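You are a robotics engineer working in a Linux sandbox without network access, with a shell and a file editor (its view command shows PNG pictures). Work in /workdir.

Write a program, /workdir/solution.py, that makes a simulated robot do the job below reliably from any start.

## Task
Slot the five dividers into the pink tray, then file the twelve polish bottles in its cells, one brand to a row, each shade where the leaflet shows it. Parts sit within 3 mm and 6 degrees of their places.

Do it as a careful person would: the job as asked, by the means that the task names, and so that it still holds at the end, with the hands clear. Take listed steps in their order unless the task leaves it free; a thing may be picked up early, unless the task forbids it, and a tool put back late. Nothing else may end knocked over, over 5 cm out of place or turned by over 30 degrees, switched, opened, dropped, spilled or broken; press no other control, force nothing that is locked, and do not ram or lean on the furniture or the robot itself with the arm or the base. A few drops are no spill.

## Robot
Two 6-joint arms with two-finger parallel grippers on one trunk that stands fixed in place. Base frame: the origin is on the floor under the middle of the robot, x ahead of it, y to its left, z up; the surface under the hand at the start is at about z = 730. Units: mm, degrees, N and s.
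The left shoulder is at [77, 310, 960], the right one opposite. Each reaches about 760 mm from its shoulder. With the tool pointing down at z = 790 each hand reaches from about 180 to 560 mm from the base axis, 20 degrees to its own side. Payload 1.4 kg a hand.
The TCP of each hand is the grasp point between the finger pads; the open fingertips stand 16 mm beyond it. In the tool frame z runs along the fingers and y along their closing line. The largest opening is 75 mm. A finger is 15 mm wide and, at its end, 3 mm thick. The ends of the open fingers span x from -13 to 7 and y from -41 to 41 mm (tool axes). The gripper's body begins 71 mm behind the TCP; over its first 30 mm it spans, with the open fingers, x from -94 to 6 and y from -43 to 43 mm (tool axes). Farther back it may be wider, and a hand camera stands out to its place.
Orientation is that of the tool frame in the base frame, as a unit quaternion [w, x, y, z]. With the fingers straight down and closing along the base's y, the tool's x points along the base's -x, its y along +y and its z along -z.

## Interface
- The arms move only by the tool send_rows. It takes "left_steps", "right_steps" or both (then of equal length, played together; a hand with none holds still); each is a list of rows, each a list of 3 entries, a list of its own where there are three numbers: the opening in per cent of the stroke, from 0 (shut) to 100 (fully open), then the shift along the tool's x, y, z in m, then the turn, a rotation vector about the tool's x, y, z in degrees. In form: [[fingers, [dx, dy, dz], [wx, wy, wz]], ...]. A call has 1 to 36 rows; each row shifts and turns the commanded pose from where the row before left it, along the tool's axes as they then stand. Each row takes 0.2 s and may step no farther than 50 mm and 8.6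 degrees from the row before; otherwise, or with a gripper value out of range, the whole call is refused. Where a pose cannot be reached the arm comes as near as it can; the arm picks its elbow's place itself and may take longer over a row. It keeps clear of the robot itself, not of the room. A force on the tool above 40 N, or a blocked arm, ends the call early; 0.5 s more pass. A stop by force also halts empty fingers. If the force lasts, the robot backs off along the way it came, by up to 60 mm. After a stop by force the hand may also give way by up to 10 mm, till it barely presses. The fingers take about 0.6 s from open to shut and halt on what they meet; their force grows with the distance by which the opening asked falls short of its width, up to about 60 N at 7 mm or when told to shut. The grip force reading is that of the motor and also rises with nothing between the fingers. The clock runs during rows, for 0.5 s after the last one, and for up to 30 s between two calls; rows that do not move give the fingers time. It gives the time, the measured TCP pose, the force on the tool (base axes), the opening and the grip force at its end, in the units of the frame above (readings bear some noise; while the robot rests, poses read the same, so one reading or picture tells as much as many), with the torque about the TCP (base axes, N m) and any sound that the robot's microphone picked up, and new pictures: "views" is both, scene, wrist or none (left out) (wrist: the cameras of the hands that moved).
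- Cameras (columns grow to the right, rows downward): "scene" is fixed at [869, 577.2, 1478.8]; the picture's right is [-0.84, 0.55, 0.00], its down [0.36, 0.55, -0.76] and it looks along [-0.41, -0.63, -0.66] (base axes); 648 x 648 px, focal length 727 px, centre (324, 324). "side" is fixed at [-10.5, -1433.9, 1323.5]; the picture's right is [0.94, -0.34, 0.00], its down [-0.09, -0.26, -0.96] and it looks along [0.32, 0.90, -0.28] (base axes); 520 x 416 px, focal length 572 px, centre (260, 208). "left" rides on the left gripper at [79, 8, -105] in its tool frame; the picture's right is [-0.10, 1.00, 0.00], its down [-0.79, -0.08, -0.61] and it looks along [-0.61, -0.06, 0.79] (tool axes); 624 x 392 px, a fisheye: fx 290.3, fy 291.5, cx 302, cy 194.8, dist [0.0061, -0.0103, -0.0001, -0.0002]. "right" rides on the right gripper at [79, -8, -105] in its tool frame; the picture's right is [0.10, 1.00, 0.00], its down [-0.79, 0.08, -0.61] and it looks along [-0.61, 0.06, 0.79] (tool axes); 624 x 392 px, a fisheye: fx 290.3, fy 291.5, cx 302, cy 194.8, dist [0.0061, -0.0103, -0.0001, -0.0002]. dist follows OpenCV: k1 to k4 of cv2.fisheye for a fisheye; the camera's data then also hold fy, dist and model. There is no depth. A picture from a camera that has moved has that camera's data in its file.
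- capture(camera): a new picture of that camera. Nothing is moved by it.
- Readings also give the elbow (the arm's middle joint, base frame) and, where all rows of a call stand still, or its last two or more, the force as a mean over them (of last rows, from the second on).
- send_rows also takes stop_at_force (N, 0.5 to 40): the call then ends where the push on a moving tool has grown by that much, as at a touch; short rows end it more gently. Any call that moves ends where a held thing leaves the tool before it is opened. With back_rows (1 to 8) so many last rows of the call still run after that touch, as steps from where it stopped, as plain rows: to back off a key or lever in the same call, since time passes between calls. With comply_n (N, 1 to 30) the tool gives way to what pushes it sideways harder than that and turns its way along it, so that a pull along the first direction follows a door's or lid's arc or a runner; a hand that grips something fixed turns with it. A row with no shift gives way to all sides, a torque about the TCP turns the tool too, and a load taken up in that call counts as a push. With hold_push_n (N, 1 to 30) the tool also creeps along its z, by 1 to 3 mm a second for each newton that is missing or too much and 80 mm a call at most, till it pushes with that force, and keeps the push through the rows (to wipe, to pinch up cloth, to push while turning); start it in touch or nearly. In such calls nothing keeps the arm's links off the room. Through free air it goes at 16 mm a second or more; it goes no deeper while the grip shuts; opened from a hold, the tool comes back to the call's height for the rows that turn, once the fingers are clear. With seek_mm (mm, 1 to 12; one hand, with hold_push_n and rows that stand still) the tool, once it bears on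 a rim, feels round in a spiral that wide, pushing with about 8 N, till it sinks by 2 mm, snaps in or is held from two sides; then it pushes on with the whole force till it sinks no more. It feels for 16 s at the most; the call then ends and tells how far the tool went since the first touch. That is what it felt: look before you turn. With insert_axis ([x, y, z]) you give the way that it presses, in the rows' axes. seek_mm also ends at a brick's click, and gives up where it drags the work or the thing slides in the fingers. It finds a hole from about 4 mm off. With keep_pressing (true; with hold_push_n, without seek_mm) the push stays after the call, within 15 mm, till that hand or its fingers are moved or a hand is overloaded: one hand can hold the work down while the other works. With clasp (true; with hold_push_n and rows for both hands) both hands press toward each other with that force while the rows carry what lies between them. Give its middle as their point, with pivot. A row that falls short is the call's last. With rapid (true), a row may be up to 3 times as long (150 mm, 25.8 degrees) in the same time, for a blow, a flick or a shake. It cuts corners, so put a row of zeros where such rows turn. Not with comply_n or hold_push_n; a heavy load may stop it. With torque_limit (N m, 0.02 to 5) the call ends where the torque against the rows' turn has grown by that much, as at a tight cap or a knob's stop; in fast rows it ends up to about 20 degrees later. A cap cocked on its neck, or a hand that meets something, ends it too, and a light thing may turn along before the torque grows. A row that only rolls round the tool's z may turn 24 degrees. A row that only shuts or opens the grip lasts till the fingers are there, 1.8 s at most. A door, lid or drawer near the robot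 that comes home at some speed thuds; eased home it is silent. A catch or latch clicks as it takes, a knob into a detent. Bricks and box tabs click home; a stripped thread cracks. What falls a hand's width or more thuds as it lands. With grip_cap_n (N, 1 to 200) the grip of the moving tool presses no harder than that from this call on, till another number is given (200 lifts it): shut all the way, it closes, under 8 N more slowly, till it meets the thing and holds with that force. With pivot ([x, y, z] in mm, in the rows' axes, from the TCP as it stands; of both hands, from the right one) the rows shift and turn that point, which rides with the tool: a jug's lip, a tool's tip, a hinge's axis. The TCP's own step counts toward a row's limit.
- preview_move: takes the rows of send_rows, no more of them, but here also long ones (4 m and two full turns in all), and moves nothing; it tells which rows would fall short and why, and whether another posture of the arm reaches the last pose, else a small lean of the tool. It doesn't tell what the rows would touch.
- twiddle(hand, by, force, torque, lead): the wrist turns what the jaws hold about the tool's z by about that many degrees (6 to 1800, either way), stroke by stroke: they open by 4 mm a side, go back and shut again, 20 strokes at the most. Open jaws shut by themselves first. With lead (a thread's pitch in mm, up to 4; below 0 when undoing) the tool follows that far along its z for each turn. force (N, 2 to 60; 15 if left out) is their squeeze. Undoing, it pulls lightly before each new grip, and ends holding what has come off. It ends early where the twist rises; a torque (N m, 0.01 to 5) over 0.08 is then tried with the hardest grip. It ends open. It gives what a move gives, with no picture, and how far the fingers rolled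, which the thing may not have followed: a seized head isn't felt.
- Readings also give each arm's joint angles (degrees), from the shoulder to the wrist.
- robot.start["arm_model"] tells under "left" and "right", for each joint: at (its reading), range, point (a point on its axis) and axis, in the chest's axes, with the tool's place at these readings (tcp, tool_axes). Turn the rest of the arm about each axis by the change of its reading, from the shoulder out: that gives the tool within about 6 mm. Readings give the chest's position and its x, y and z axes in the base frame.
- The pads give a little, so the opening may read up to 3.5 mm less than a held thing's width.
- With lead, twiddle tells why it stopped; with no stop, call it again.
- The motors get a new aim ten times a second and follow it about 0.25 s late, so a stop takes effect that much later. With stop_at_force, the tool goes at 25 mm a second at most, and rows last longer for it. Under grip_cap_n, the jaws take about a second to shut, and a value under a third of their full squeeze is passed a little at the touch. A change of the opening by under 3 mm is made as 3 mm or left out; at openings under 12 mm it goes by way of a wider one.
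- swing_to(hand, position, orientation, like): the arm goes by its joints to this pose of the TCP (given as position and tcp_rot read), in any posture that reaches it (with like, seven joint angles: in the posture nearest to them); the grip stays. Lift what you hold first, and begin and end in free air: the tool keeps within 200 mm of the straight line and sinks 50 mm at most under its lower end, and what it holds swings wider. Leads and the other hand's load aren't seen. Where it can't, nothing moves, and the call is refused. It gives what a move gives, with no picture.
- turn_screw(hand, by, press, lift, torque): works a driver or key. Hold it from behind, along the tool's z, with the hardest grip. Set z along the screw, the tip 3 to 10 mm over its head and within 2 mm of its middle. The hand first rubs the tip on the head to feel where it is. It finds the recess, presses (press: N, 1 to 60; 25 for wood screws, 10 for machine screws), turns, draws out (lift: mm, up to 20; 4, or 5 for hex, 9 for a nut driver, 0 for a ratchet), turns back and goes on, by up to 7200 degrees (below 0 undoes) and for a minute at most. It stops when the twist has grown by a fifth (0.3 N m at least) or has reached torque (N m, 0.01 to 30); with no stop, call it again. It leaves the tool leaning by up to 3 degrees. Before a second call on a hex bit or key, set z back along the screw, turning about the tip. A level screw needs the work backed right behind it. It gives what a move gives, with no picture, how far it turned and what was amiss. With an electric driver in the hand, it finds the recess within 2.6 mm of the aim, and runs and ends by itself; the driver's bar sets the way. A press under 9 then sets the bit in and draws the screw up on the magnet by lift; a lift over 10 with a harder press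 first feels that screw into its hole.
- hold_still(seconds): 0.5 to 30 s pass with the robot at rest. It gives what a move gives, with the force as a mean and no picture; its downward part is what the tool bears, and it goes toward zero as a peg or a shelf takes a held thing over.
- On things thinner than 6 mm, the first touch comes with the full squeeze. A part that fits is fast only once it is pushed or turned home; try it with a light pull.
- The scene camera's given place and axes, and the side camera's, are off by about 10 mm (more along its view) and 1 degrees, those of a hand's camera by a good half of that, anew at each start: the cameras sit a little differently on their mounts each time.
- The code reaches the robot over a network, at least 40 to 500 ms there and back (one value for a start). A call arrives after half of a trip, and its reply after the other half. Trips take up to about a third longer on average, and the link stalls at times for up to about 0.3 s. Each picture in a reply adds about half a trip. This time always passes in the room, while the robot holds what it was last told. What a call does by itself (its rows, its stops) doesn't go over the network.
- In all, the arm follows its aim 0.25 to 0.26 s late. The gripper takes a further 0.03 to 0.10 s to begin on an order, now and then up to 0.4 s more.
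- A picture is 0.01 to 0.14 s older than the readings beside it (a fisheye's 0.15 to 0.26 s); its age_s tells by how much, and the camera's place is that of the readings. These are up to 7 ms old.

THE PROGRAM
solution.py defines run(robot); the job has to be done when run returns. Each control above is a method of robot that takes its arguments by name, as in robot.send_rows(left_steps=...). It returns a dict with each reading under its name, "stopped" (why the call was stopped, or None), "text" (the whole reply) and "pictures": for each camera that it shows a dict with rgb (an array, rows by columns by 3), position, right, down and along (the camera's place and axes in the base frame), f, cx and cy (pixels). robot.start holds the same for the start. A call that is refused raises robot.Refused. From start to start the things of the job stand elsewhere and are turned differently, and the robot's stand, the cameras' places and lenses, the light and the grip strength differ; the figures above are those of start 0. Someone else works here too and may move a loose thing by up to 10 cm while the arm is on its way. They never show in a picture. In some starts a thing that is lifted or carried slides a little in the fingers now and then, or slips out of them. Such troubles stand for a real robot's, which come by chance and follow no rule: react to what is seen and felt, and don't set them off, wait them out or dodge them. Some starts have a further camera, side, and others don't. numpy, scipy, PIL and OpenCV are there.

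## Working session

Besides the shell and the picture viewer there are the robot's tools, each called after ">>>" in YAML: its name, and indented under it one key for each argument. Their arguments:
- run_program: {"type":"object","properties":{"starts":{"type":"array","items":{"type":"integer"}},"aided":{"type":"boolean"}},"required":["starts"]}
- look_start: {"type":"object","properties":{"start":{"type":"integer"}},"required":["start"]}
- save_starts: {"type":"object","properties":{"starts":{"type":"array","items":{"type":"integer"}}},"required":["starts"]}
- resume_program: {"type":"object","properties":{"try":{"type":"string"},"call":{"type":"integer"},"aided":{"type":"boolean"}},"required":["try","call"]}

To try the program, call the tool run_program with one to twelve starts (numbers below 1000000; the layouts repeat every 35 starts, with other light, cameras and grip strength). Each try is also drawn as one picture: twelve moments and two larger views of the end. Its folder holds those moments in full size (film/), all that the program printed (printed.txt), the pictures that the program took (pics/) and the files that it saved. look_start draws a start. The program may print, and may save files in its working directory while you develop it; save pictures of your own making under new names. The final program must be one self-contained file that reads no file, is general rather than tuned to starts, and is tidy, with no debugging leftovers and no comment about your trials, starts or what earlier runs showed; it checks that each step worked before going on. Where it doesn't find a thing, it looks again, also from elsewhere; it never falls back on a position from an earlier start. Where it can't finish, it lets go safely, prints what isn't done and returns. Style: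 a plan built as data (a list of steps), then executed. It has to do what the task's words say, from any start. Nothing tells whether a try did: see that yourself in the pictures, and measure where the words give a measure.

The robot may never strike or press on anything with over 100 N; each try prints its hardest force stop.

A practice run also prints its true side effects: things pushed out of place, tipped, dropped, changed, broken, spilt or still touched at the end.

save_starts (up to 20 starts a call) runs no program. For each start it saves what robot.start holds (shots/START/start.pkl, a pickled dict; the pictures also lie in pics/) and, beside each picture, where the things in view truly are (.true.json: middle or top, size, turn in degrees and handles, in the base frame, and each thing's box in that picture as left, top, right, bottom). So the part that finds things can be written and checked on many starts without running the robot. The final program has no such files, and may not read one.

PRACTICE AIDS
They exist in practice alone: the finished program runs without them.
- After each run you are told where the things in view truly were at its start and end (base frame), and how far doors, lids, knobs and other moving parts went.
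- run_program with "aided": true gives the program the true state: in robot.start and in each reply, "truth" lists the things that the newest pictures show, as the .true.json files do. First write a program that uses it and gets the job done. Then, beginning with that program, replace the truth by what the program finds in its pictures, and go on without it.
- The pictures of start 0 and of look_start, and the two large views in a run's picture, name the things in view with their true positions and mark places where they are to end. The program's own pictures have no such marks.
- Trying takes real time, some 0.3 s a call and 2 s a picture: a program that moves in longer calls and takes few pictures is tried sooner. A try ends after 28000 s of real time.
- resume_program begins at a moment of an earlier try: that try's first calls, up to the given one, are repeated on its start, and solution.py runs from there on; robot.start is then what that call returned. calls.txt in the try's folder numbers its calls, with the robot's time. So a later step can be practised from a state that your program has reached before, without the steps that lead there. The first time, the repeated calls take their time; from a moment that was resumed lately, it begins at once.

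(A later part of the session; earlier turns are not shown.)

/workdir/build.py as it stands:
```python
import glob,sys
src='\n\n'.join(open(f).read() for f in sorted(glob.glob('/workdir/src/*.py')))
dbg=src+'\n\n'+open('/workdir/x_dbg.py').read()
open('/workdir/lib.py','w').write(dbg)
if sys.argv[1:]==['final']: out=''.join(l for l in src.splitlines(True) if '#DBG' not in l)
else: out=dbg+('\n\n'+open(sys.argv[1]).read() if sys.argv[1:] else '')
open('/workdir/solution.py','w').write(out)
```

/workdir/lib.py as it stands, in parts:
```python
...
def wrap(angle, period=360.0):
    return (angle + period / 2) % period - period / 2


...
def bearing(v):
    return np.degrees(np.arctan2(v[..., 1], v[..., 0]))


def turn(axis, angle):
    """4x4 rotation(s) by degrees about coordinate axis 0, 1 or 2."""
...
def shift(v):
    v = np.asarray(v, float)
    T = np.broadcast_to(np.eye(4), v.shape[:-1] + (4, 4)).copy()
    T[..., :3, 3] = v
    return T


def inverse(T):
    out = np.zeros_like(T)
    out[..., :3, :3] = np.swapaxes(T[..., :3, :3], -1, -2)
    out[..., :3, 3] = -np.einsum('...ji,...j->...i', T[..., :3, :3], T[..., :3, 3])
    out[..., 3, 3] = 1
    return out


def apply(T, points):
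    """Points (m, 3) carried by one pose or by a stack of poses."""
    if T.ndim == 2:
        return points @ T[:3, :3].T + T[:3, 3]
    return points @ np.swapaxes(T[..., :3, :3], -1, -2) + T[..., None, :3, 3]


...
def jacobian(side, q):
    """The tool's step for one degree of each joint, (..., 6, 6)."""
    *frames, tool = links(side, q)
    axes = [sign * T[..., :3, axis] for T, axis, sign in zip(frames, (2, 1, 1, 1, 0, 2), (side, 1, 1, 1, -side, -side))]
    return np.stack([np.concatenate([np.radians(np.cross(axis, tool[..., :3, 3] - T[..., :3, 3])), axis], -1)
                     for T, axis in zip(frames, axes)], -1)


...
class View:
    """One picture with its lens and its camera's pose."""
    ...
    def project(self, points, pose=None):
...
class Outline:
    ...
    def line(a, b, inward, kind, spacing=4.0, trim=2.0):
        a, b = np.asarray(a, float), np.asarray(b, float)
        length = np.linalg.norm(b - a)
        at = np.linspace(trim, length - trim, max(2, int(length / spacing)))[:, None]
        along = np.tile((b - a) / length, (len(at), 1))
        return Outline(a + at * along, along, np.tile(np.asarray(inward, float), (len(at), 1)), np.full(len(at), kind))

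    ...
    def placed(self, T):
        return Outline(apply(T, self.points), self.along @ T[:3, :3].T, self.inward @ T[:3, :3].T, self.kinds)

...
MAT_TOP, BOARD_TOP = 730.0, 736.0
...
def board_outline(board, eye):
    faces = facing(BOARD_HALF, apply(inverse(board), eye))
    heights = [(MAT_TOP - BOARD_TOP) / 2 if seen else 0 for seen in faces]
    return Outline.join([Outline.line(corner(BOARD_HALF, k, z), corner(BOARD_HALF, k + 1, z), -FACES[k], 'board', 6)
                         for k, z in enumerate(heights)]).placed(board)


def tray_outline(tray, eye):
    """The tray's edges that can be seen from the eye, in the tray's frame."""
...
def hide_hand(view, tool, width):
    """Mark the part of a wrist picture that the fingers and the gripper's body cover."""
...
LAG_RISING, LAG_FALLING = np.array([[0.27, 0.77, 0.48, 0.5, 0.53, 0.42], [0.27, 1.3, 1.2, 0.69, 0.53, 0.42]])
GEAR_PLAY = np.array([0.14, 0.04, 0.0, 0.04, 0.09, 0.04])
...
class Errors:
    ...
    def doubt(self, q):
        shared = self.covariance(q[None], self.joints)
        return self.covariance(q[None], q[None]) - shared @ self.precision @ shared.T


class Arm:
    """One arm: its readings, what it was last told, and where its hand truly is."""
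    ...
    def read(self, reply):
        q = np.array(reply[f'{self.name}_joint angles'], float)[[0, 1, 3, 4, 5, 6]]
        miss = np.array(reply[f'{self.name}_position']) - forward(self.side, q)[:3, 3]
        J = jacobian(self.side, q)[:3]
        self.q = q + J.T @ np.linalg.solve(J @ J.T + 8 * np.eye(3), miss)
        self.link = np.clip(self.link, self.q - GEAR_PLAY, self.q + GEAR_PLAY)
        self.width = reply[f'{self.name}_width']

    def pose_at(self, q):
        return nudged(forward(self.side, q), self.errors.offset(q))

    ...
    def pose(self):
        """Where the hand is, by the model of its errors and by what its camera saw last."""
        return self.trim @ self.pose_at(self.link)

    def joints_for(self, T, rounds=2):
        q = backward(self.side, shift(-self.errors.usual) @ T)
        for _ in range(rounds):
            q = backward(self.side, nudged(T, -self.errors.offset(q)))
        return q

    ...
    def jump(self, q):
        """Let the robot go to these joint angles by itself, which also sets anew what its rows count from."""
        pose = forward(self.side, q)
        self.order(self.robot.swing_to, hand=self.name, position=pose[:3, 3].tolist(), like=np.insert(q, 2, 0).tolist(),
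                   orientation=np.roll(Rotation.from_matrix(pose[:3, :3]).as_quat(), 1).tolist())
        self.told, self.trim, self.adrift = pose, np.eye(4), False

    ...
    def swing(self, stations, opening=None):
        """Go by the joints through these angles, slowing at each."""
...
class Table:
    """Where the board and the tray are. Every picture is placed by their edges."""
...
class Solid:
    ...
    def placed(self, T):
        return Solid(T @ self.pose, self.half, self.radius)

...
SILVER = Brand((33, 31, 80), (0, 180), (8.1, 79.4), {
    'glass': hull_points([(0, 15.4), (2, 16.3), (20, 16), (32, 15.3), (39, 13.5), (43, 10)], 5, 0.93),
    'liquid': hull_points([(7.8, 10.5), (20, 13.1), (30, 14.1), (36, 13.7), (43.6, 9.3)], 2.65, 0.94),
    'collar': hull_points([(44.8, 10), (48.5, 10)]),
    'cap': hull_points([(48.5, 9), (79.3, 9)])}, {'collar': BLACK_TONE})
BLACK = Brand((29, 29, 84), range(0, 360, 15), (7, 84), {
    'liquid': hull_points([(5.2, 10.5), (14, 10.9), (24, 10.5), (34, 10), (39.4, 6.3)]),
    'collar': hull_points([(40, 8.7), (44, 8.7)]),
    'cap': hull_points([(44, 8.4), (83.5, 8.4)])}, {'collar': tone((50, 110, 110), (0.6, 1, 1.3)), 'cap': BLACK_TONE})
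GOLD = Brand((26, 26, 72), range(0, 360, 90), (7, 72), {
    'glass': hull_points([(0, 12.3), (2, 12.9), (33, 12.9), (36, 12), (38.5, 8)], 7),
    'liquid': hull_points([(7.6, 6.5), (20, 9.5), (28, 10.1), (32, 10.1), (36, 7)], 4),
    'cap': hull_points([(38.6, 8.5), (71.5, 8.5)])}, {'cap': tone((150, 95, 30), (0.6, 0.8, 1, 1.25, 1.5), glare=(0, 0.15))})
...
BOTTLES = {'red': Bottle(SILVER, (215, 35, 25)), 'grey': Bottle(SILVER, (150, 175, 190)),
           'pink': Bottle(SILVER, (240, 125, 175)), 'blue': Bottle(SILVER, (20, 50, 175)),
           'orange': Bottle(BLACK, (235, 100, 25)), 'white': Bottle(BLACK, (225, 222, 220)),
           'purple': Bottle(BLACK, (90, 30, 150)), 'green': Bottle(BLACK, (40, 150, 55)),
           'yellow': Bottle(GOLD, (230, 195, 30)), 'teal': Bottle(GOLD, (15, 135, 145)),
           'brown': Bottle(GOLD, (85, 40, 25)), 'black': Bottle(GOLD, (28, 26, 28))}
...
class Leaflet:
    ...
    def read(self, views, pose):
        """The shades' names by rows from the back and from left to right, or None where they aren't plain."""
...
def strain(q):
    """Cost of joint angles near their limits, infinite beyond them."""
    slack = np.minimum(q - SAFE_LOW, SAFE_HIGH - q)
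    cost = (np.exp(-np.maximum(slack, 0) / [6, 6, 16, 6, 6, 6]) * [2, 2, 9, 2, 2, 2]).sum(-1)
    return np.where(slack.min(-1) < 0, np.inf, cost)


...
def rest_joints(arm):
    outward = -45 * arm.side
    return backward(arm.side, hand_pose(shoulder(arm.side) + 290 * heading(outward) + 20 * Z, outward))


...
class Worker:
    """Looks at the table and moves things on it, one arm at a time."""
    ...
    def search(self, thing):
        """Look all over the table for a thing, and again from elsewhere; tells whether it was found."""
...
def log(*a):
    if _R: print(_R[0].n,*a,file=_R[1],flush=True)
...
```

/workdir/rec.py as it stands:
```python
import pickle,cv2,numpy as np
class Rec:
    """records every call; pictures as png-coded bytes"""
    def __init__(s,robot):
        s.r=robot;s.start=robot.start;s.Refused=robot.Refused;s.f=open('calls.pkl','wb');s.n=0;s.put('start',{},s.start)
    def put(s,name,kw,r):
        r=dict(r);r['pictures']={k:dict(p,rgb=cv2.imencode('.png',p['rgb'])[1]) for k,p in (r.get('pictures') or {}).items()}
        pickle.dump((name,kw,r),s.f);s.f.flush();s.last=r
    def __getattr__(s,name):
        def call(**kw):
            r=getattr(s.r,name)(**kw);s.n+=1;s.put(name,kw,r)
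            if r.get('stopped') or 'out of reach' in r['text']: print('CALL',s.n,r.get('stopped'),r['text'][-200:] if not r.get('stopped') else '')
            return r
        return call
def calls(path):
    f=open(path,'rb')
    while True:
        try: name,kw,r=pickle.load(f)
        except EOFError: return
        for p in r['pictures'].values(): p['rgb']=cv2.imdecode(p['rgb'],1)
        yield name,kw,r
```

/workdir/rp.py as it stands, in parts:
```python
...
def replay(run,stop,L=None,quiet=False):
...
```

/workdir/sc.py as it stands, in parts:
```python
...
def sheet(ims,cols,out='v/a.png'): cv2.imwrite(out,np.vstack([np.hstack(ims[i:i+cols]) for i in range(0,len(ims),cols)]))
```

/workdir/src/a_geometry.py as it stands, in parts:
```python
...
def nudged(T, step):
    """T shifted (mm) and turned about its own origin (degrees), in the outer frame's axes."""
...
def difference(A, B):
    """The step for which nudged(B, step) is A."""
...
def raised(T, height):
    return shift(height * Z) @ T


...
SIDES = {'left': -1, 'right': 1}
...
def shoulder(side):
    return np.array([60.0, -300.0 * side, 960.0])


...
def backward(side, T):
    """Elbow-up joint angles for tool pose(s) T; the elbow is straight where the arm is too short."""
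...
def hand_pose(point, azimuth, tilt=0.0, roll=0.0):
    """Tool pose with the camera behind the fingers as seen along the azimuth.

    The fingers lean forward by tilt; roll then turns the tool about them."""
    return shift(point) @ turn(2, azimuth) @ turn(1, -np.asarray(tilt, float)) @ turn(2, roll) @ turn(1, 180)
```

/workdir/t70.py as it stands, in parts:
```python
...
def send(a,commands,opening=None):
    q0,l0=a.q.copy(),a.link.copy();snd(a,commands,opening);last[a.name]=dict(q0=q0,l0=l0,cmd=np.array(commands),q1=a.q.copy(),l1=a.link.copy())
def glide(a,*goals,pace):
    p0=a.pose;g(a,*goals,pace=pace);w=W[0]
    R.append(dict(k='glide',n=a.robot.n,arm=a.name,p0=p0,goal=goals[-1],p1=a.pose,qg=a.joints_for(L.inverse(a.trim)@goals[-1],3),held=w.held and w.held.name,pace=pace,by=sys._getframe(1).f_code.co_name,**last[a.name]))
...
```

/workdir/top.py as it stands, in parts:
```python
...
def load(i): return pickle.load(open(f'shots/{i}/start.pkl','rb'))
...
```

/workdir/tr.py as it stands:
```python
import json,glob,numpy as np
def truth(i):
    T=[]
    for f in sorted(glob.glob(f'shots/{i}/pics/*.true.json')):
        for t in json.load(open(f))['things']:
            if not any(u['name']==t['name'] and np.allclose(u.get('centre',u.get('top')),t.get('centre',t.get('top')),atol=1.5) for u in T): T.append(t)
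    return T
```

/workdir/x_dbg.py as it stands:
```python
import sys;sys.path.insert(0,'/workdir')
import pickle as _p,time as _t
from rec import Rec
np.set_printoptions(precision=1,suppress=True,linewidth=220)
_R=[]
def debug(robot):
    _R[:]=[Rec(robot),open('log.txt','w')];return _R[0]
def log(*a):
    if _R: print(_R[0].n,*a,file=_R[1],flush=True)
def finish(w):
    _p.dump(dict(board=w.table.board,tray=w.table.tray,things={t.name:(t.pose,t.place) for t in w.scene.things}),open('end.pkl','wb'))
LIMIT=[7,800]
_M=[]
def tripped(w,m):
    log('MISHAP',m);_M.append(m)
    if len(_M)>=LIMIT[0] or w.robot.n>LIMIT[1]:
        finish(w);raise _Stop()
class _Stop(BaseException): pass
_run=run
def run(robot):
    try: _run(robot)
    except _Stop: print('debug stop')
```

```bash
cd /workdir; cat > t72.py <<'E'
import pickle,glob,sys,re
from lib import *
from tr import truth
names='red grey pink blue orange white purple green yellow teal brown'.split()
for d in sorted(glob.glob('runs/%s_start*'%sys.argv[1])):
    s=int(d.split('start')[1]);T=truth(s%35);e=pickle.load(open(d+'/end.pkl','rb'));o=np.array(min(t['centre'] for t in T if t['name']=='long divider'))
    M=e['board']@inverse(shift([o[0]+125,o[1]-85,BOARD_TOP]));B=[t for t in T if 'bottle' in t['name']]
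    L=open(d+'/log.txt').read();out=[];seen=set()
    for n,y in re.findall(r'faces (\w+) ([-\d.]+)',L):
        m=re.search(r'found %s \(array\(\[([^\]]*)\]\), array\(\[([^\]]*)'%n,L);c=np.array(eval(m[1]))
        t=min(B,key=lambda t:np.linalg.norm(apply(M,np.array(t['centre']))-c))
        if n in seen or n=='black' or abs(t['tilt'])>20: continue
        seen.add(n);out.append('%s %.1f'%(n,wrap(float(y)-t['yaw']-bearing(M[:3,0]),180 if n in names[:4] else 90)))
    print(s,*out,sep=' | ')
E
python3 t72.py 024; ./lg 024_start17 0 900 | awk '$1>=381 && $1<=400' | cut -c1-150; ./lg 024_start8 0 900 | grep -n "MISHAP\|CHECK" | cut -c1-200;./lg 024_start0 0 900 | grep -n "MISHAP\|CHECK" | cut -c1-200; ./lg 024_start17 0 900 | grep -n "MISHAP\|CHECK" | cut -c1-200
```

```text
0 | pink -26.8 | grey 1.5 | blue 1.0 | red -2.8 | brown 1.5 | teal 2.5 | yellow 0.7
17 | red 0.2 | grey 0.7 | pink 1.5 | blue -0.5 | yellow -1.3 | teal 0.0 | brown 0.8
26 | red -1.5 | grey -0.2 | pink 0.3 | blue 0.3 | yellow -0.5 | teal 0.7 | brown 0.5
4 | red 0.5 | grey -5.0 | pink -1.7 | blue -1.8 | teal 1.2 | brown -2.0
5 | red 1.0
8 | grey 1.3 | pink -2.2 | red -1.5 | blue -0.3 | teal -0.5 | brown -0.5 | yellow -1.5
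382 look left b0.56 t0.49 trim [-0.3 0.8 0 0 -0.2 0] tray [73.2 6.1 -0.6]
382 held [-0.1 -0.2 -0.1 0 0 0] 0.52 55 w 16.4
382 down 1 [4.5 6.5 0 4.3 6.5 0]
385 look left b0.55 t0.52 trim [0.5 1.5 1 0 -0.2 0.1] tray [65.8 6.2 -0.7]
385 held [0.1 0.1 -0.1 -0.1 0 0] 0.53 81 w 16.4
385 down 1 [-6.5 -6.1 24.7 -6.3 -6.1 24.7]
388 look left b0.57 t0.49 trim [-0.6 0.5 -0.3 -0.1 -0.2 0] tray [74 6.6 -0.7]
388 held [-0.1 0 -0.1 0 0 0] 0.55 54 w 16.4
388 down 1 [2.2 10.4 -0.6 2.3 10.3 -0.6]
391 look left b0.54 t0.51 trim [0.4 1.2 0.7 0 -0.1 0.1] tray [66.1 6.1 -0.7]
391 held [0.2 0 -0.1 -0.1 0.1 0] 0.51 81 w 16.4
391 down 1 [-7.1 -6.6 24.9 -6.9 -6.5 24.9]
394 look left b0.56 t0.49 trim [-0.5 0.4 -0.1 0 -0.2 -0.1] tray [74.3 6.5 -0.8]
394 held [-0.2 0 -0.1 0 0 0] 0.49 55 w 16.4
394 down 1 [2.8 10.8 -0.3 2.8 10.7 -0.3]
395 MISHAP the orange would not go in
397 look left b0.59 t0.54 trim [-0.8 0.1 -0.9 -0.1 -0.1 -0.1] tray [66.1 6.7 -0.9]
397 held [0.1 0 -0.1 0 -0.1 0] 0.60 81 w 16.4
397 over [-7.5 -7.3 0 -7 -7.1 0]
399 look left b0.56 t0.49 trim [-0.8 0.2 -0.1 -0.1 -0.2 -0.1] tray [73.8 6.6 -0.8]
399 held [-0.1 0.1 -0.1 0 0 0] 0.55 54 w 16.4
399 down 1 [3.7 7.6 -0.2 3.6 7.7 -0.2]
110:138 CHECK ['short divider 1', 'short divider 2'] [[2.2 2.2 2.5 2.6 2.1]
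150:177 CHECK [] [[1.6 1.5 1.8 1.8 1.6]
311:346 MISHAP the orange would not go in
330:363 MISHAP the orange would not go in
361:392 MISHAP the orange would not go in
380:409 MISHAP the orange would not go in
410:441 MISHAP the fingers missed the green
415:447 MISHAP the green is not where it was
575:631 CHECK ['red', 'blue', 'green', 'teal', 'black'] [[0.6 0.9 3.5 2.5 2 1 0.9 3.4 2.2 1.7 0.1 2.5]
678:725 CHECK ['grey', 'white', 'purple', 'orange', 'green', 'teal', 'brown'] [[2.3 2.1 1.7 1.9 2.3 3.1 2.5 2.3 2.8 2.3 1.6 0.9]
682:727 MISHAP the grey is not where it was
27:58 MISHAP the long divider 1 would not go in
46:75 MISHAP the long divider 1 would not go in
65:92 MISHAP the long divider 1 would not go in
93:119 MISHAP the long divider 1 would not go in
205:225 CHECK [] [[1.7 1.4 2.1 1.9 1.8]
210:231 MISHAP the pink is not where it was
513:556 CHECK ['pink', 'grey', 'blue', 'teal', 'black'] [[4 2.5 3.1 1.6 1.4 1.3 1.9 1.7 2.2 2.6 2.7 1.1]
517:559 MISHAP the pink is not where it was
522:590 MISHAP the pink is not where it was
92:119 CHECK ['long divider 1', 'long divider 2', 'short divider 1', 'short divider 2', 'short divider 3'] [[3 3 2.7 2.8 2.5]
127:150 MISHAP the long divider 1 would not go in
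233:247 CHECK ['short divider 2'] [[1 1.2 1.7 2.3 1.7]
262:279 CHECK [] [[1.8 1.8 1.6 1.9 1.4]
372:395 MISHAP the orange would not go in
391:412 MISHAP the orange would not go in
601:621 CHECK ['brown'] [[0.7 0.5 1.4 2 1.4 1.7 0.7 1.1 1.1 0.3 2.5 1.2]
631:643 CHECK [] [[0.8 0.5 1.5 2.2 1.5 1.8 0.8 0.7 1.2 0.4 0.9 1.6]
```

```bash
cd /workdir; cat > t73.py <<'E'
"""views of a run with pose, saved for offline work: cache/views_RUN.pkl"""
import sys,pickle,rp,numpy as np,cv2
run=sys.argv[1];L=rp.own(run);R=[];W=[]
ini=L.Worker.__init__;pbh=L.Table.place_by_hand
def init(s,r): ini(s,r);W.append(s)
def place(tb,view,arm,q):
    w=W[0];t0=tb.tray;tool=arm.pose_at(q);doubt=arm.errors.doubt(q);v=pbh(tb,view,arm,q)
    f=sys._getframe(1);by=[]
    while f and len(by)<6: by.append(f.f_code.co_name);f=f.f_back
    R.append(dict(n=arm.robot.n,arm=arm.name,q=q,guess=tool,doubt=doubt,mount=arm.mount,width=arm.width,png=cv2.imencode('.png',v.rgb)[1],focal=v.focal,centre=v.centre,dist=v.dist,gain=v.gain,pose=v.pose,tool=v.tool,t0=t0,t1=tb.tray,board=tb.board,by=by,
        held=w.held and w.held.name,hold=w.hold,things={t.name:t.pose for t in w.scene.things} if w.scene else {},truth=getattr(arm.robot,'last',{}).get('truth')))
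    return v
L.Worker.__init__=init;L.Table.place_by_hand=place;L.tripped=lambda *a:None;L.print=lambda *a:None
rp.replay(run,9999,L,True)
pickle.dump(R,open(f'cache/views_{run}.pkl','wb'));print(run,len(R))
E
cat > vw.py <<'E'
import pickle,cv2
from lib import *
def load(run): return pickle.load(open(f'/workdir/cache/views_{run}.pkl','rb'))
def view(r):
    p=dict(rgb=cv2.imdecode(r['png'],1),position=r['pose'][:3,3],right=r['pose'][:3,0],down=r['pose'][:3,1],along=r['pose'][:3,2],f=r['focal'][0],fy=r['focal'][1],cx=r['centre'][0],cy=r['centre'][1],dist=r['dist'],model='fisheye')
    v=View(p);v.gain=r['gain'];v.tool=r['tool'];v.tray=r['t1'];hide_hand(v,v.tool,r['width']);return v
def draw(v,sets,z=2,box=None):
    im=cv2.resize(np.clip(v.rgb*v.gain,0,255).astype(np.uint8),None,fx=z,fy=z,interpolation=cv2.INTER_CUBIC)
    for P,c in sets:
        for u in (v.project(P) if P.shape[-1]==3 else P): cv2.circle(im,tuple(int(round(k)) for k in ((u+.5)*z-.5)*16),max(12,int(5*z)),c,-1,cv2.LINE_AA,4)
    return im if box is None else im[box[1]*z:box[3]*z,box[0]*z:box[2]*z]
def save(ims,cols=2,f='v/a.png'):
    h=max(i.shape[0] for i in ims);w=max(i.shape[1] for i in ims);rows=-(-len(ims)//cols);o=np.zeros((rows*h,cols*w,3),np.uint8)
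    for k,i in enumerate(ims): o[k//cols*h:k//cols*h+i.shape[0],k%cols*w:k%cols*w+i.shape[1]]=i
    cv2.imwrite(f,o[...,::-1])
E
export OMP_NUM_THREADS=1 OPENBLAS_NUM_THREADS=1; for s in 4 17 26 0 8 5; do echo 024_start$s; done | xargs -P2 -n1 python3 t73.py; python3 - <<'E'
from vw import *
R={r['n']:r for r in load('024_start17')}
ims=[]
for n in (385,388):
    r=R[n];v=view(r);o=tray_outline(r['t1'],v.eye).placed(r['t1'])
    ims.append(draw(v,[(o.points[o.kinds=='tray'],(0,255,0)),(o.points[o.kinds=='rim'],(0,255,255)),(board_outline(r['board'],v.eye).points,(255,255,0))],2,(80,0,560,340)))
save(ims)
E
```

```text
024_start17 218
024_start4 201
024_start26 155
024_start0 212
024_start5 134
024_start8 252
```

View /workdir/v/a.png

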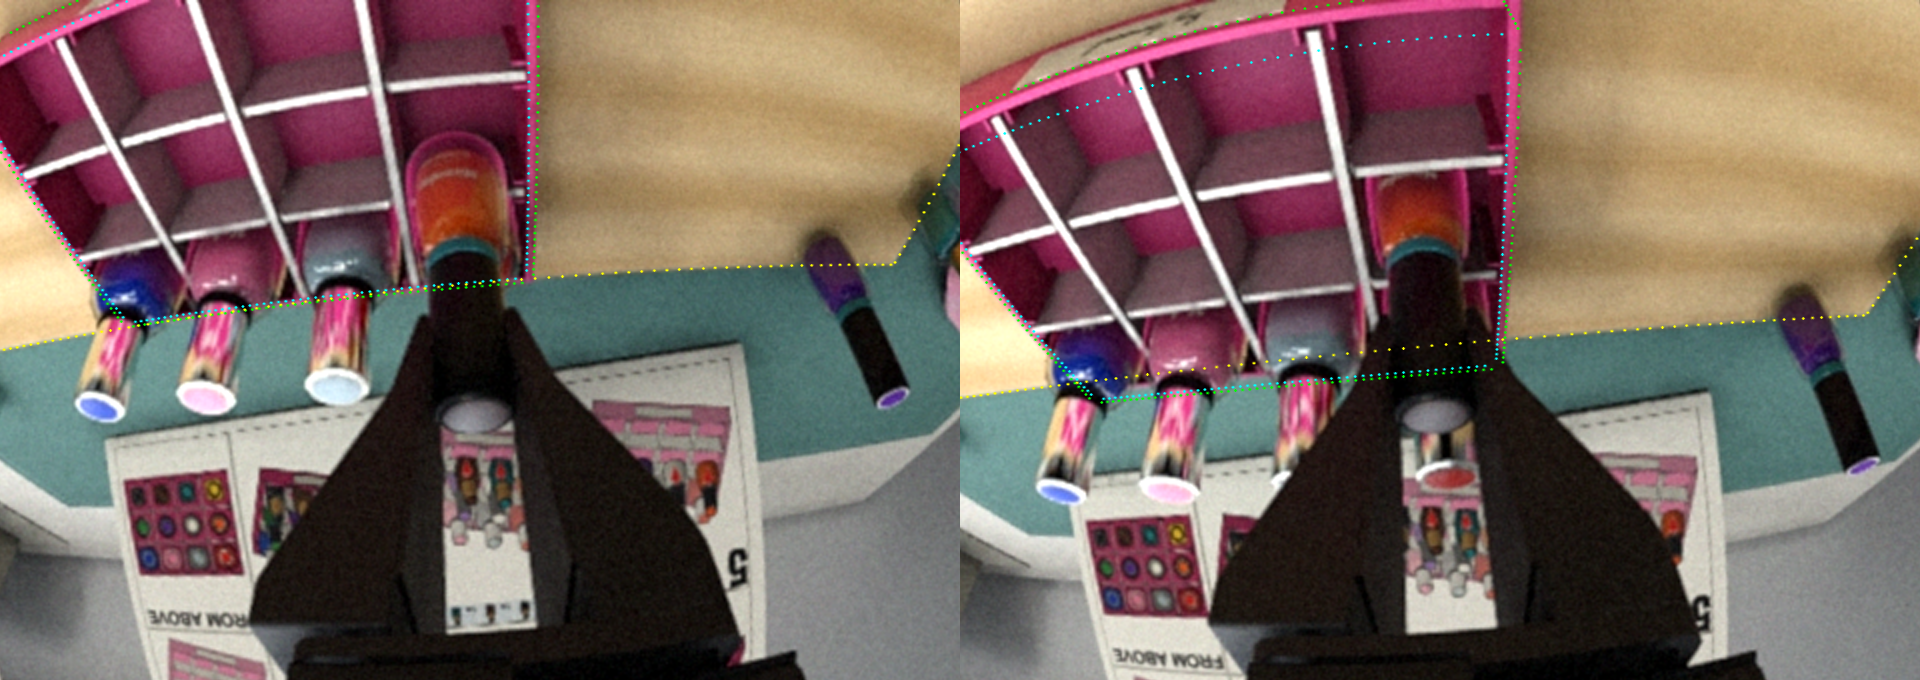

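```bash
cd /workdir; cat sc.py; cat > t74.py <<'E'
import pickle,glob,sys
from lib import *
from PIL import Image,ImageDraw
im=Image.new('RGB',(1800,1080),'white');d=ImageDraw.Draw(im)
for c,(run,arm) in enumerate([('024_start4','right'),('024_start17','left'),('024_start8','left'),('024_start0','right')]):
    R=[r for r in pickle.load(open(f'cache/rec_{run}.pkl','rb')) if r['k']=='glide' and r['arm']==arm and abs((r['p1']-r['goal'])[2,3])<3 and not(r['held'] and 'div' in r['held'] and r['by']=='bring')]
    for j in range(6):
        x0,y0=c*450,j*180;d.rectangle([x0,y0,x0+445,y0+175],outline='gray');d.text((x0+3,y0+2),f'{run} {arm} J{j+1}',fill='black')
        sc=[100,45,45,55,70,80][j]
        for t in (-1,-.5,0,.5,1): d.line([x0,y0+88-sc*t,x0+445,y0+88-sc*t],fill=(220,220,220)) if abs(sc*t)<88 else 0
        for r in R:
            mv=r['q1'][j]-r['q0'][j];want=r['qg'][j]-r['l0'][j];lag=r['cmd'][-1][j]-r['q1'][j]
            col=('red' if mv>0 else 'blue') if abs(mv)>0.25 else 'gray'
            x,y=x0+r['n']*0.6,y0+88-sc*lag;d.ellipse([x-2,y-2,x+2,y+2],fill=col if r['goal'][2,3]<r['p0'][2,3] else None,outline=col)
im.save('v/a.png')
E
python3 t74.py
```

```text
import cv2,numpy as np
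COL=[(200,0,0),(0,0,220),(0,150,0),(0,160,220),(180,0,180),(160,160,0),(0,0,0),(120,120,120)]
def sc(x,y,c=0,title='',w=400,h=220,yl=None):
    im=np.full((h,w,3),255,np.uint8);x=np.asarray(x,float);y=np.asarray(y,float);c=np.broadcast_to(c,x.shape).astype(int)
    x0,x1=x.min(),x.max();y0,y1=yl or (y.min(),y.max())
    X=lambda v:int(35+(v-x0)/(x1-x0+1e-9)*(w-45));Y=lambda v:int(h-18-(v-y0)/(y1-y0+1e-9)*(h-30))
    def ticks(a,b):
        s=10**np.floor(np.log10((b-a)/3+1e-9));s*=max(k for k in(1,2,5) if (b-a)/(s*k)>=3);return np.arange(np.ceil(a/s)*s,b,s)
    for t in ticks(x0,x1): cv2.line(im,(X(t),0),(X(t),h-15),(225,)*3);cv2.putText(im,'%g'%round(t,4),(X(t)-10,h-3),0,.35,(0,0,0))
    for t in ticks(y0,y1): cv2.line(im,(30,Y(t)),(w,Y(t)),(225,)*3);cv2.putText(im,'%g'%round(t,4),(0,Y(t)+4),0,.35,(0,0,0))
    for a,b,k in zip(x,y,c): cv2.circle(im,(X(a),Y(b)),2,COL[k%8],-1)
    cv2.putText(im,title,(45,11),0,.42,(0,0,0));return im
def sheet(ims,cols,out='v/a.png'): cv2.imwrite(out,np.vstack([np.hstack(ims[i:i+cols]) for i in range(0,len(ims),cols)]))
```

View /workdir/v/a.png

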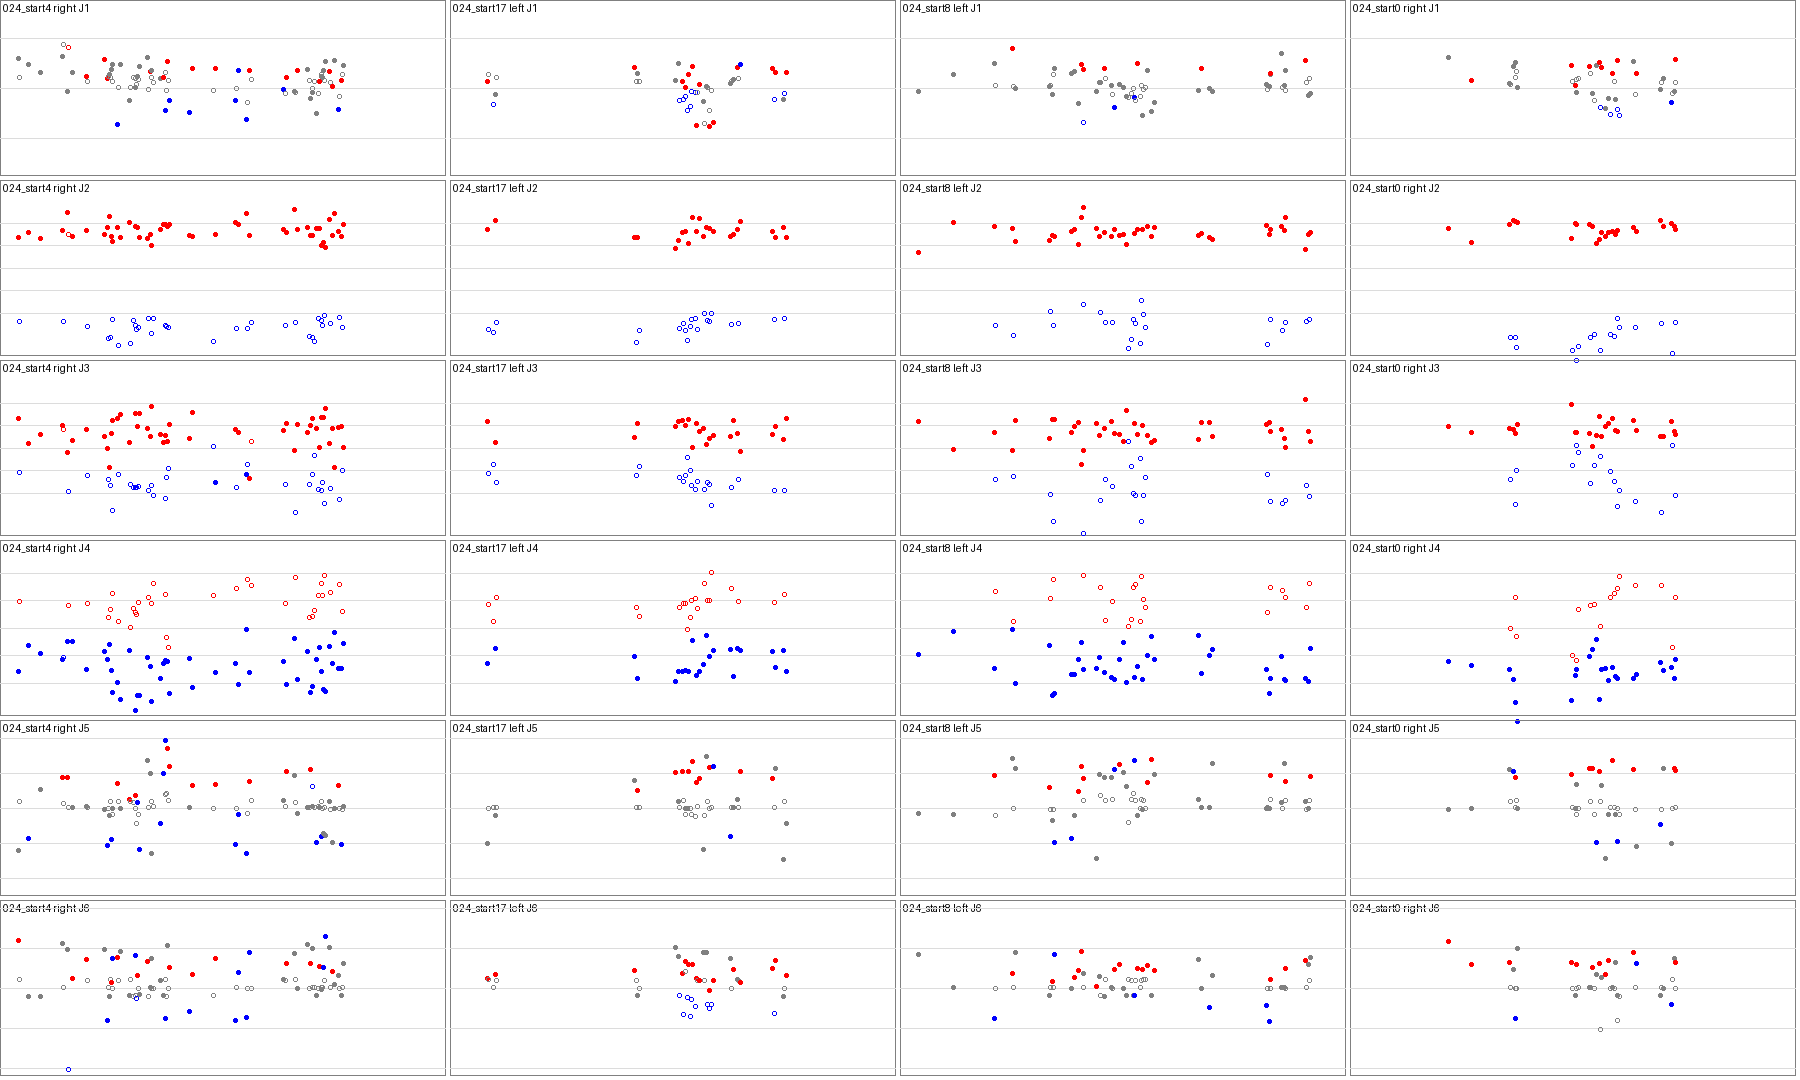

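```bash
cd /workdir; cat > x_fine.py <<'E'
def follow2(a,path,wig,extra,settle):
    path=np.array(path);still=np.abs(path-a.link).max(0)<0.05
    link,lead,C=a.link,np.zeros(6),[];idle=np.zeros(6)
    for q in path:
        moving=np.abs(q-link)>0.02
        lead=np.where(moving,np.where(q>link,LAG_RISING+GEAR_PLAY,-LAG_FALLING-GEAR_PLAY),lead);link=np.where(moving,q,link)
        C.append(np.where(still,a.q,q+lead))
    C=np.array(C+C[-1:]*extra)
    C[:,5]=np.where(wig>0,path[-1,5],C[:,5])+wig*(-1)**np.arange(len(C))
    a.send(list(C));return C
def glide2(a,goals,pace,wig,extra):
    path=[a.pose]
    for goal in goals:
        step=difference(goal,path[-1]);rows=int(max(np.linalg.norm(step[:3]),3*np.linalg.norm(step[3:]))/pace)+1
        path+=list(nudged(path[-1],np.arange(1,rows+1)[:,None]/rows*step))
    q0,l0=a.q,a.link;Q=a.joints_for(np.array(path[1:]),1);C=follow2(a,Q,wig,extra,0)
    return dict(q0=q0,l0=l0,qg=Q[-1],cmd=C,q1=a.q,l1=a.link,p0=path[0],goal=goals[-1],p1=a.pose,side=a.side,wig=wig,extra=extra)
def run(robot):
    rng=np.random.default_rng(int(robot.start['left_position'][0]*10));A=[Arm(robot,n) for n in SIDES];R=[]
    for a in sorted(A,key=lambda arm:-arm.side*arm.pose[1,3]): a.jump(rest_joints(a))
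    for a in A:
        for k in range(5):
            while True:
                p=np.array([rng.uniform(350,500),rng.uniform(-60,60),880]);T=hand_pose(p,bearing(p-shoulder(a.side))+rng.uniform(-50,50),rng.uniform(5,40))
                if max(strain(backward(a.side,T)),strain(backward(a.side,raised(T,44))))<2: break
            a.swing([backward(a.side,raised(T,44))])
            for rep in range(2):
              for wig,extra in ((0,1),(0.35,3),(0.65,3)):
                a.glide(nudged(T,np.r_[rng.normal(0,2.5,2),44,0,0,0]),pace=7)
                R.append(dict(glide2(a,[raised(T,33),T],4,wig,extra),kind='down'))
                for j in range(2):
                    g=shift(np.r_[rng.normal(0,1.3,2),0])@a.pose
                    R.append(dict(glide2(a,[g],0.7,wig,extra),kind='fine'))
        a.swing([backward(a.side,raised(T,80)),rest_joints(a)])
    _p.dump(R,open('fine.pkl','wb'))
E
python3 build.py x_fine.py
```

```text
(no output)
```

>>> run_program:
  starts: [26,17]

```text
start 26: the program ran to its end; ended at 642 s after 254 calls; force stops 0; side effects: none; picture: runs/025_start26/film.png
truly, at the start (base frame, mm): long divider middle [220.0, 70.0, 749.0], turned -90.0 degrees; long divider middle [257.0, 70.0, 749.0], turned -90.0 degrees; short divider middle [207.0, -100.0, 749.0], turned -90.0 degrees; short divider middle [240.0, -100.0, 749.0], turned -90.0 degrees; short divider middle [273.0, -100.0, 749.0], turned -90.0 degrees; polish bottle middle [377.0, -192.0, 776.0], turned -111.0 degrees; polish bottle middle [271.0, 193.0, 776.0], turned -158.0 degrees; polish bottle middle [458.0, -256.0, 776.0], turned -169.0 degrees; polish bottle middle [365.0, 182.0, 776.0], turned -176.0 degrees; polish bottle middle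 [343.0, 108.0, 778.0], turned -124.0 degrees; polish bottle middle [290.0, -339.0, 772.0], turned -69.0 degrees; polish bottle middle [455.0, 205.0, 778.0], turned 131.0 degrees; polish bottle middle [229.0, -203.0, 778.0], turned 180.0 degrees; polish bottle middle [469.0, -191.0, 772.0], turned -21.0 degrees; polish bottle middle [410.0, 263.0, 772.0], turned 57.0 degrees; polish bottle middle [523.0, -256.0, 766.0], turned 156.0 degrees
truly, at the end (base frame, mm): long divider middle [220.0, 70.0, 749.0], turned -90.0 degrees; long divider middle [257.0, 70.0, 749.0], turned -90.0 degrees; short divider middle [207.0, -100.0, 749.0], turned -90.0 degrees; short divider middle [240.0, -100.0, 749.0], turned -90.0 degrees; short divider middle [273.0, -100.0, 749.0], turned -90.0 degrees; polish bottle middle [377.0, -192.0, 776.0], turned -111.0 degrees; polish bottle middle [271.0, 193.0, 776.0], turned -158.0 degrees; polish bottle middle [458.0, -256.0, 776.0], turned -169.0 degrees; polish bottle middle [365.0, 182.0, 776.0], turned -176.0 degrees; polish bottle middle [343.0, 108.0, 778.0], turned -124.0 degrees; polish bottle middle [290.0, -339.0, 772.0], turned -69.0 degrees; polish bottle middle [455.0, 205.0, 778.0], turned 131.0 degrees; polish bottle middle [229.0, -203.0, 778.0], turned 180.0 degrees; polish bottle middle [469.0, -191.0, 772.0], turned -21.0 degrees; polish bottle middle [410.0, 263.0, 772.0], turned 57.0 degrees; polish bottle middle [523.0, -256.0, 766.0], turned 156.0 degrees

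start 17: the program ran to its end; ended at 595 s after 254 calls; force stops 0; side effects: none; picture: runs/025_start17/film.png
truly, at the start (base frame, mm): long divider middle [220.0, 20.0, 749.0], turned -90.0 degrees; long divider middle [257.0, 20.0, 749.0], turned -90.0 degrees; short divider middle [207.0, -150.0, 749.0], turned -90.0 degrees; short divider middle [240.0, -150.0, 749.0], turned -90.0 degrees; short divider middle [273.0, -150.0, 749.0], turned -90.0 degrees; polish bottle middle [417.0, -211.0, 776.0], turned 171.0 degrees; polish bottle middle [475.0, 57.0, 776.0], turned 48.0 degrees; polish bottle middle [494.0, -224.0, 776.0], turned -112.0 degrees; polish bottle middle [367.0, 184.0, 776.0], turned -166.0 degrees; polish bottle middle [355.0, 79.0, 778.0], turned 160.0 degrees; polish bottle middle [350.0, -414.0, 742.0], turned 172.0 degrees; polish bottle middle [490.0, 166.0, 778.0], turned 106.0 degrees; polish bottle middle [385.0, -342.0, 778.0], turned 63.0 degrees; polish bottle middle [540.0, -326.0, 766.0], turned 178.0 degrees; polish bottle middle [452.0, 215.0, 772.0], turned 178.0 degrees; polish bottle middle [478.0, -316.0, 772.0], turned 13.0 degrees
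truly, at the end (base frame, mm): long divider middle [220.0, 20.0, 749.0], turned -90.0 degrees; long divider middle [257.0, 20.0, 749.0], turned -90.0 degrees; short divider middle [207.0, -150.0, 749.0], turned -90.0 degrees; short divider middle [240.0, -150.0, 749.0], turned -90.0 degrees; short divider middle [273.0, -150.0, 749.0], turned -90.0 degrees; polish bottle middle [417.0, -211.0, 776.0], turned 171.0 degrees; polish bottle middle [475.0, 57.0, 776.0], turned 48.0 degrees; polish bottle middle [494.0, -224.0, 776.0], turned -112.0 degrees; polish bottle middle [367.0, 184.0, 776.0], turned -166.0 degrees; polish bottle middle [355.0, 79.0, 778.0], turned 160.0 degrees; polish bottle middle [350.0, -414.0, 742.0], turned 172.0 degrees; polish bottle middle [490.0, 166.0, 778.0], turned 106.0 degrees; polish bottle middle [385.0, -342.0, 778.0], turned 63.0 degrees; polish bottle middle [540.0, -326.0, 766.0], turned 178.0 degrees; polish bottle middle [452.0, 215.0, 772.0], turned 178.0 degrees; polish bottle middle [478.0, -316.0, 772.0], turned 13.0 degrees
```

```bash
cd /workdir; cat > t75.py <<'E'
import pickle,glob,sys
from lib import *
np.set_printoptions(precision=2,suppress=True,linewidth=200)
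R=[r for f in glob.glob('runs/%s_start*/fine.pkl'%sys.argv[1]) for r in pickle.load(open(f,'rb'))]
for r in R:
    A=turn(2,bearing(r['goal'][:3,3]-shoulder(r['side'])))[:3,:3];r['e']=(r['p1']-r['goal'])[:3,3]@A;r['want']=(r['goal']-r['p0'])[:3,3]@A
    r['mv']=r['q1']-r['q0'];r['lag']=r['cmd'][-1]-r['q1'];r['dq']=r['l1']-r['qg']
if __name__=='__main__':
  for kind in sorted({r['kind'] for r in R}):
    for wig in sorted({r['wig'] for r in R}):
        S=[r for r in R if r['kind']==kind and r['wig']==wig];e=np.array([r['e'] for r in S]);dq=np.array([r['dq'] for r in S])
        if S: print(kind,wig,len(S),'mean',e.mean(0),'sd',e.std(0),'| dq mean',dq.mean(0),'sd',dq.std(0))
  for wig in sorted({r['wig'] for r in R}):
    for j in range(5):
        o=[]
        for sg in (1,-1):
          for kind in ('down','fine'):
            l=np.array([r['lag'][j] for r in R if r['wig']==wig and r['kind']==kind and sg*r['mv'][j]>0.12 and sg*(r['qg'][j]-r['l0'][j])>0]);o.append('%s%+d n%2d %.2f±%.2f'%(kind,sg,len(l),l.mean(),l.std()) if len(l) else '-')
        print(wig,'J%d'%(j+1),*o,sep=' | ')
E
python3 t75.py 025
```

```text
down 0 40 mean [ 0.43 -0.03  0.26] sd [0.65 0.69 0.79] | dq mean [ 0.01 -0.08  0.11 -0.2   0.02  0.02] sd [0.08 0.15 0.27 0.24 0.16 0.14]
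down 0.35 40 mean [ 0.12 -0.03 -0.62] sd [0.58 1.07 1.21] | dq mean [ 0.04  0.03  0.11 -0.18  0.07  0.03] sd [0.12 0.13 0.24 0.22 0.22 0.16]
down 0.65 40 mean [ 0.05  0.16 -1.59] sd [0.57 0.9  1.06] | dq mean [ 0.03  0.07  0.28 -0.38  0.01  0.04] sd [0.12 0.11 0.16 0.19 0.3  0.29]
fine 0 80 mean [ 1.14 -0.1   1.12] sd [1.31 0.53 1.57] | dq mean [-0.01 -0.04 -0.15 -0.08 -0.01  0.01] sd [0.07 0.15 0.32 0.21 0.12 0.13]
fine 0.35 80 mean [1.47 0.03 1.68] sd [1.18 0.65 1.35] | dq mean [ 0.   -0.08 -0.2  -0.08  0.    0.02] sd [0.08 0.19 0.47 0.35 0.12 0.15]
fine 0.65 80 mean [ 1.52 -0.05  1.73] sd [1.46 0.74 1.49] | dq mean [-0.01 -0.07 -0.23 -0.06  0.02 -0.04] sd [0.09 0.22 0.57 0.42 0.18 0.28]
0 | J1 | down+1 n13 0.18±0.06 | fine+1 n27 0.26±0.12 | down-1 n18 -0.22±0.06 | fine-1 n30 -0.22±0.11
0 | J2 | down+1 n37 0.85±0.15 | fine+1 n24 0.82±0.19 | down-1 n 2 0.96±0.17 | fine-1 n34 -1.25±0.16
0 | J3 | down+1 n40 0.37±0.27 | fine+1 n34 0.40±0.17 | - | fine-1 n32 -0.77±0.29
0 | J4 | - | fine+1 n25 0.34±0.26 | down-1 n40 -0.49±0.24 | fine-1 n28 -0.43±0.17
0 | J5 | down+1 n16 0.36±0.12 | fine+1 n 9 0.28±0.20 | down-1 n13 -0.39±0.09 | fine-1 n17 -0.31±0.18
0.35 | J1 | down+1 n21 0.12±0.09 | fine+1 n31 0.23±0.06 | down-1 n16 -0.19±0.06 | fine-1 n29 -0.22±0.08
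0.35 | J2 | down+1 n36 0.75±0.12 | fine+1 n30 0.70±0.11 | - | fine-1 n36 -1.07±0.16
0.35 | J3 | down+1 n40 0.37±0.24 | fine+1 n36 0.23±0.18 | - | fine-1 n38 -0.56±0.21
0.35 | J4 | - | fine+1 n31 0.19±0.21 | down-1 n40 -0.51±0.22 | fine-1 n35 -0.26±0.22
0.35 | J5 | down+1 n19 0.28±0.12 | fine+1 n13 0.35±0.09 | down-1 n11 -0.33±0.12 | fine-1 n11 -0.33±0.13
0.65 | J1 | down+1 n17 0.11±0.09 | fine+1 n31 0.21±0.07 | down-1 n18 -0.20±0.06 | fine-1 n38 -0.18±0.08
0.65 | J2 | down+1 n37 0.71±0.11 | fine+1 n32 0.63±0.08 | down-1 n 3 0.70±0.05 | fine-1 n34 -1.01±0.14
0.65 | J3 | down+1 n40 0.20±0.16 | fine+1 n35 0.15±0.19 | - | fine-1 n36 -0.38±0.20
0.65 | J4 | - | fine+1 n35 0.12±0.17 | down-1 n40 -0.31±0.19 | fine-1 n30 -0.16±0.16
0.65 | J5 | down+1 n15 0.19±0.10 | fine+1 n18 0.25±0.11 | down-1 n14 -0.21±0.13 | fine-1 n13 -0.24±0.16
```

```bash
cd /workdir; cat > t76.py <<'E'
import pickle,glob,sys
from lib import *
from sc import *
np.set_printoptions(precision=3,suppress=True,linewidth=200)
D=[]
for f in sorted(glob.glob('cache/rec_024*.pkl')):
    for r in pickle.load(open(f,'rb')):
        if r['k']!='glide' or r['goal'][2,3]>r['p0'][2,3]-20 or abs((r['p1']-r['goal'])[2,3])>3 or np.linalg.norm((r['goal']-r['p0'])[:2,3])>8: continue
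        h=r['held']
        if h and 'div' in h or h=='tray': continue
        r['c']=0 if not h else 1+[SILVER,BLACK,GOLD].index(BOTTLES[h].brand);r['side']=SIDES[r['arm']];D.append(r)
for f in glob.glob('runs/025_start*/fine.pkl'):
    D+=[dict(r,c=7) for r in pickle.load(open(f,'rb')) if r['kind']=='down' and r['wig']==0]
c=np.array([r['c'] for r in D]);G=np.array([jacobian(r['side'],r['q1'])[2] for r in D]);lag=np.array([r['cmd'][-1]-r['q1'] for r in D]);mv=np.array([r['q1']-r['q0'] for r in D]);dq=np.array([r['l1']-r['qg'] for r in D])
want=np.array([r['qg']-r['l0'] for r in D])
ims=[sc(G[:,j],lag[:,j],c,'J%d lag vs dz/dq'%(j+1),560,300) for j in (1,2,3)]+[sc(G[:,4],dq[:,4],c,'J5 dq vs dz/dq',560,300),sc(want[:,0].clip(-1,1),dq[:,0],c,'J1 dq vs want',560,300),sc(want[:,4].clip(-1.5,1.5),dq[:,4],c,'J5 dq vs want',560,300)]
sheet(ims,3)
for k in np.unique(c):
    e=np.array([(r['p1']-r['goal'])[:3,3]@turn(2,bearing(r['goal'][:3,3]-shoulder(r['side'])))[:3,:3] for r in D if r['c']==k]);print(k,len(e),e.mean(0),e.std(0))
E
python3 t76.py
```

```text
0 133 [ 0.103 -0.008  0.188] [1.066 0.952 1.138]
1 61 [-1.482  0.284 -0.502] [0.842 1.312 0.817]
2 60 [-0.734  0.425 -0.153] [0.751 1.371 0.795]
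3 45 [-0.785  0.316 -0.313] [0.729 1.103 0.811]
7 40 [ 0.426 -0.029  0.262] [0.647 0.689 0.787]
```

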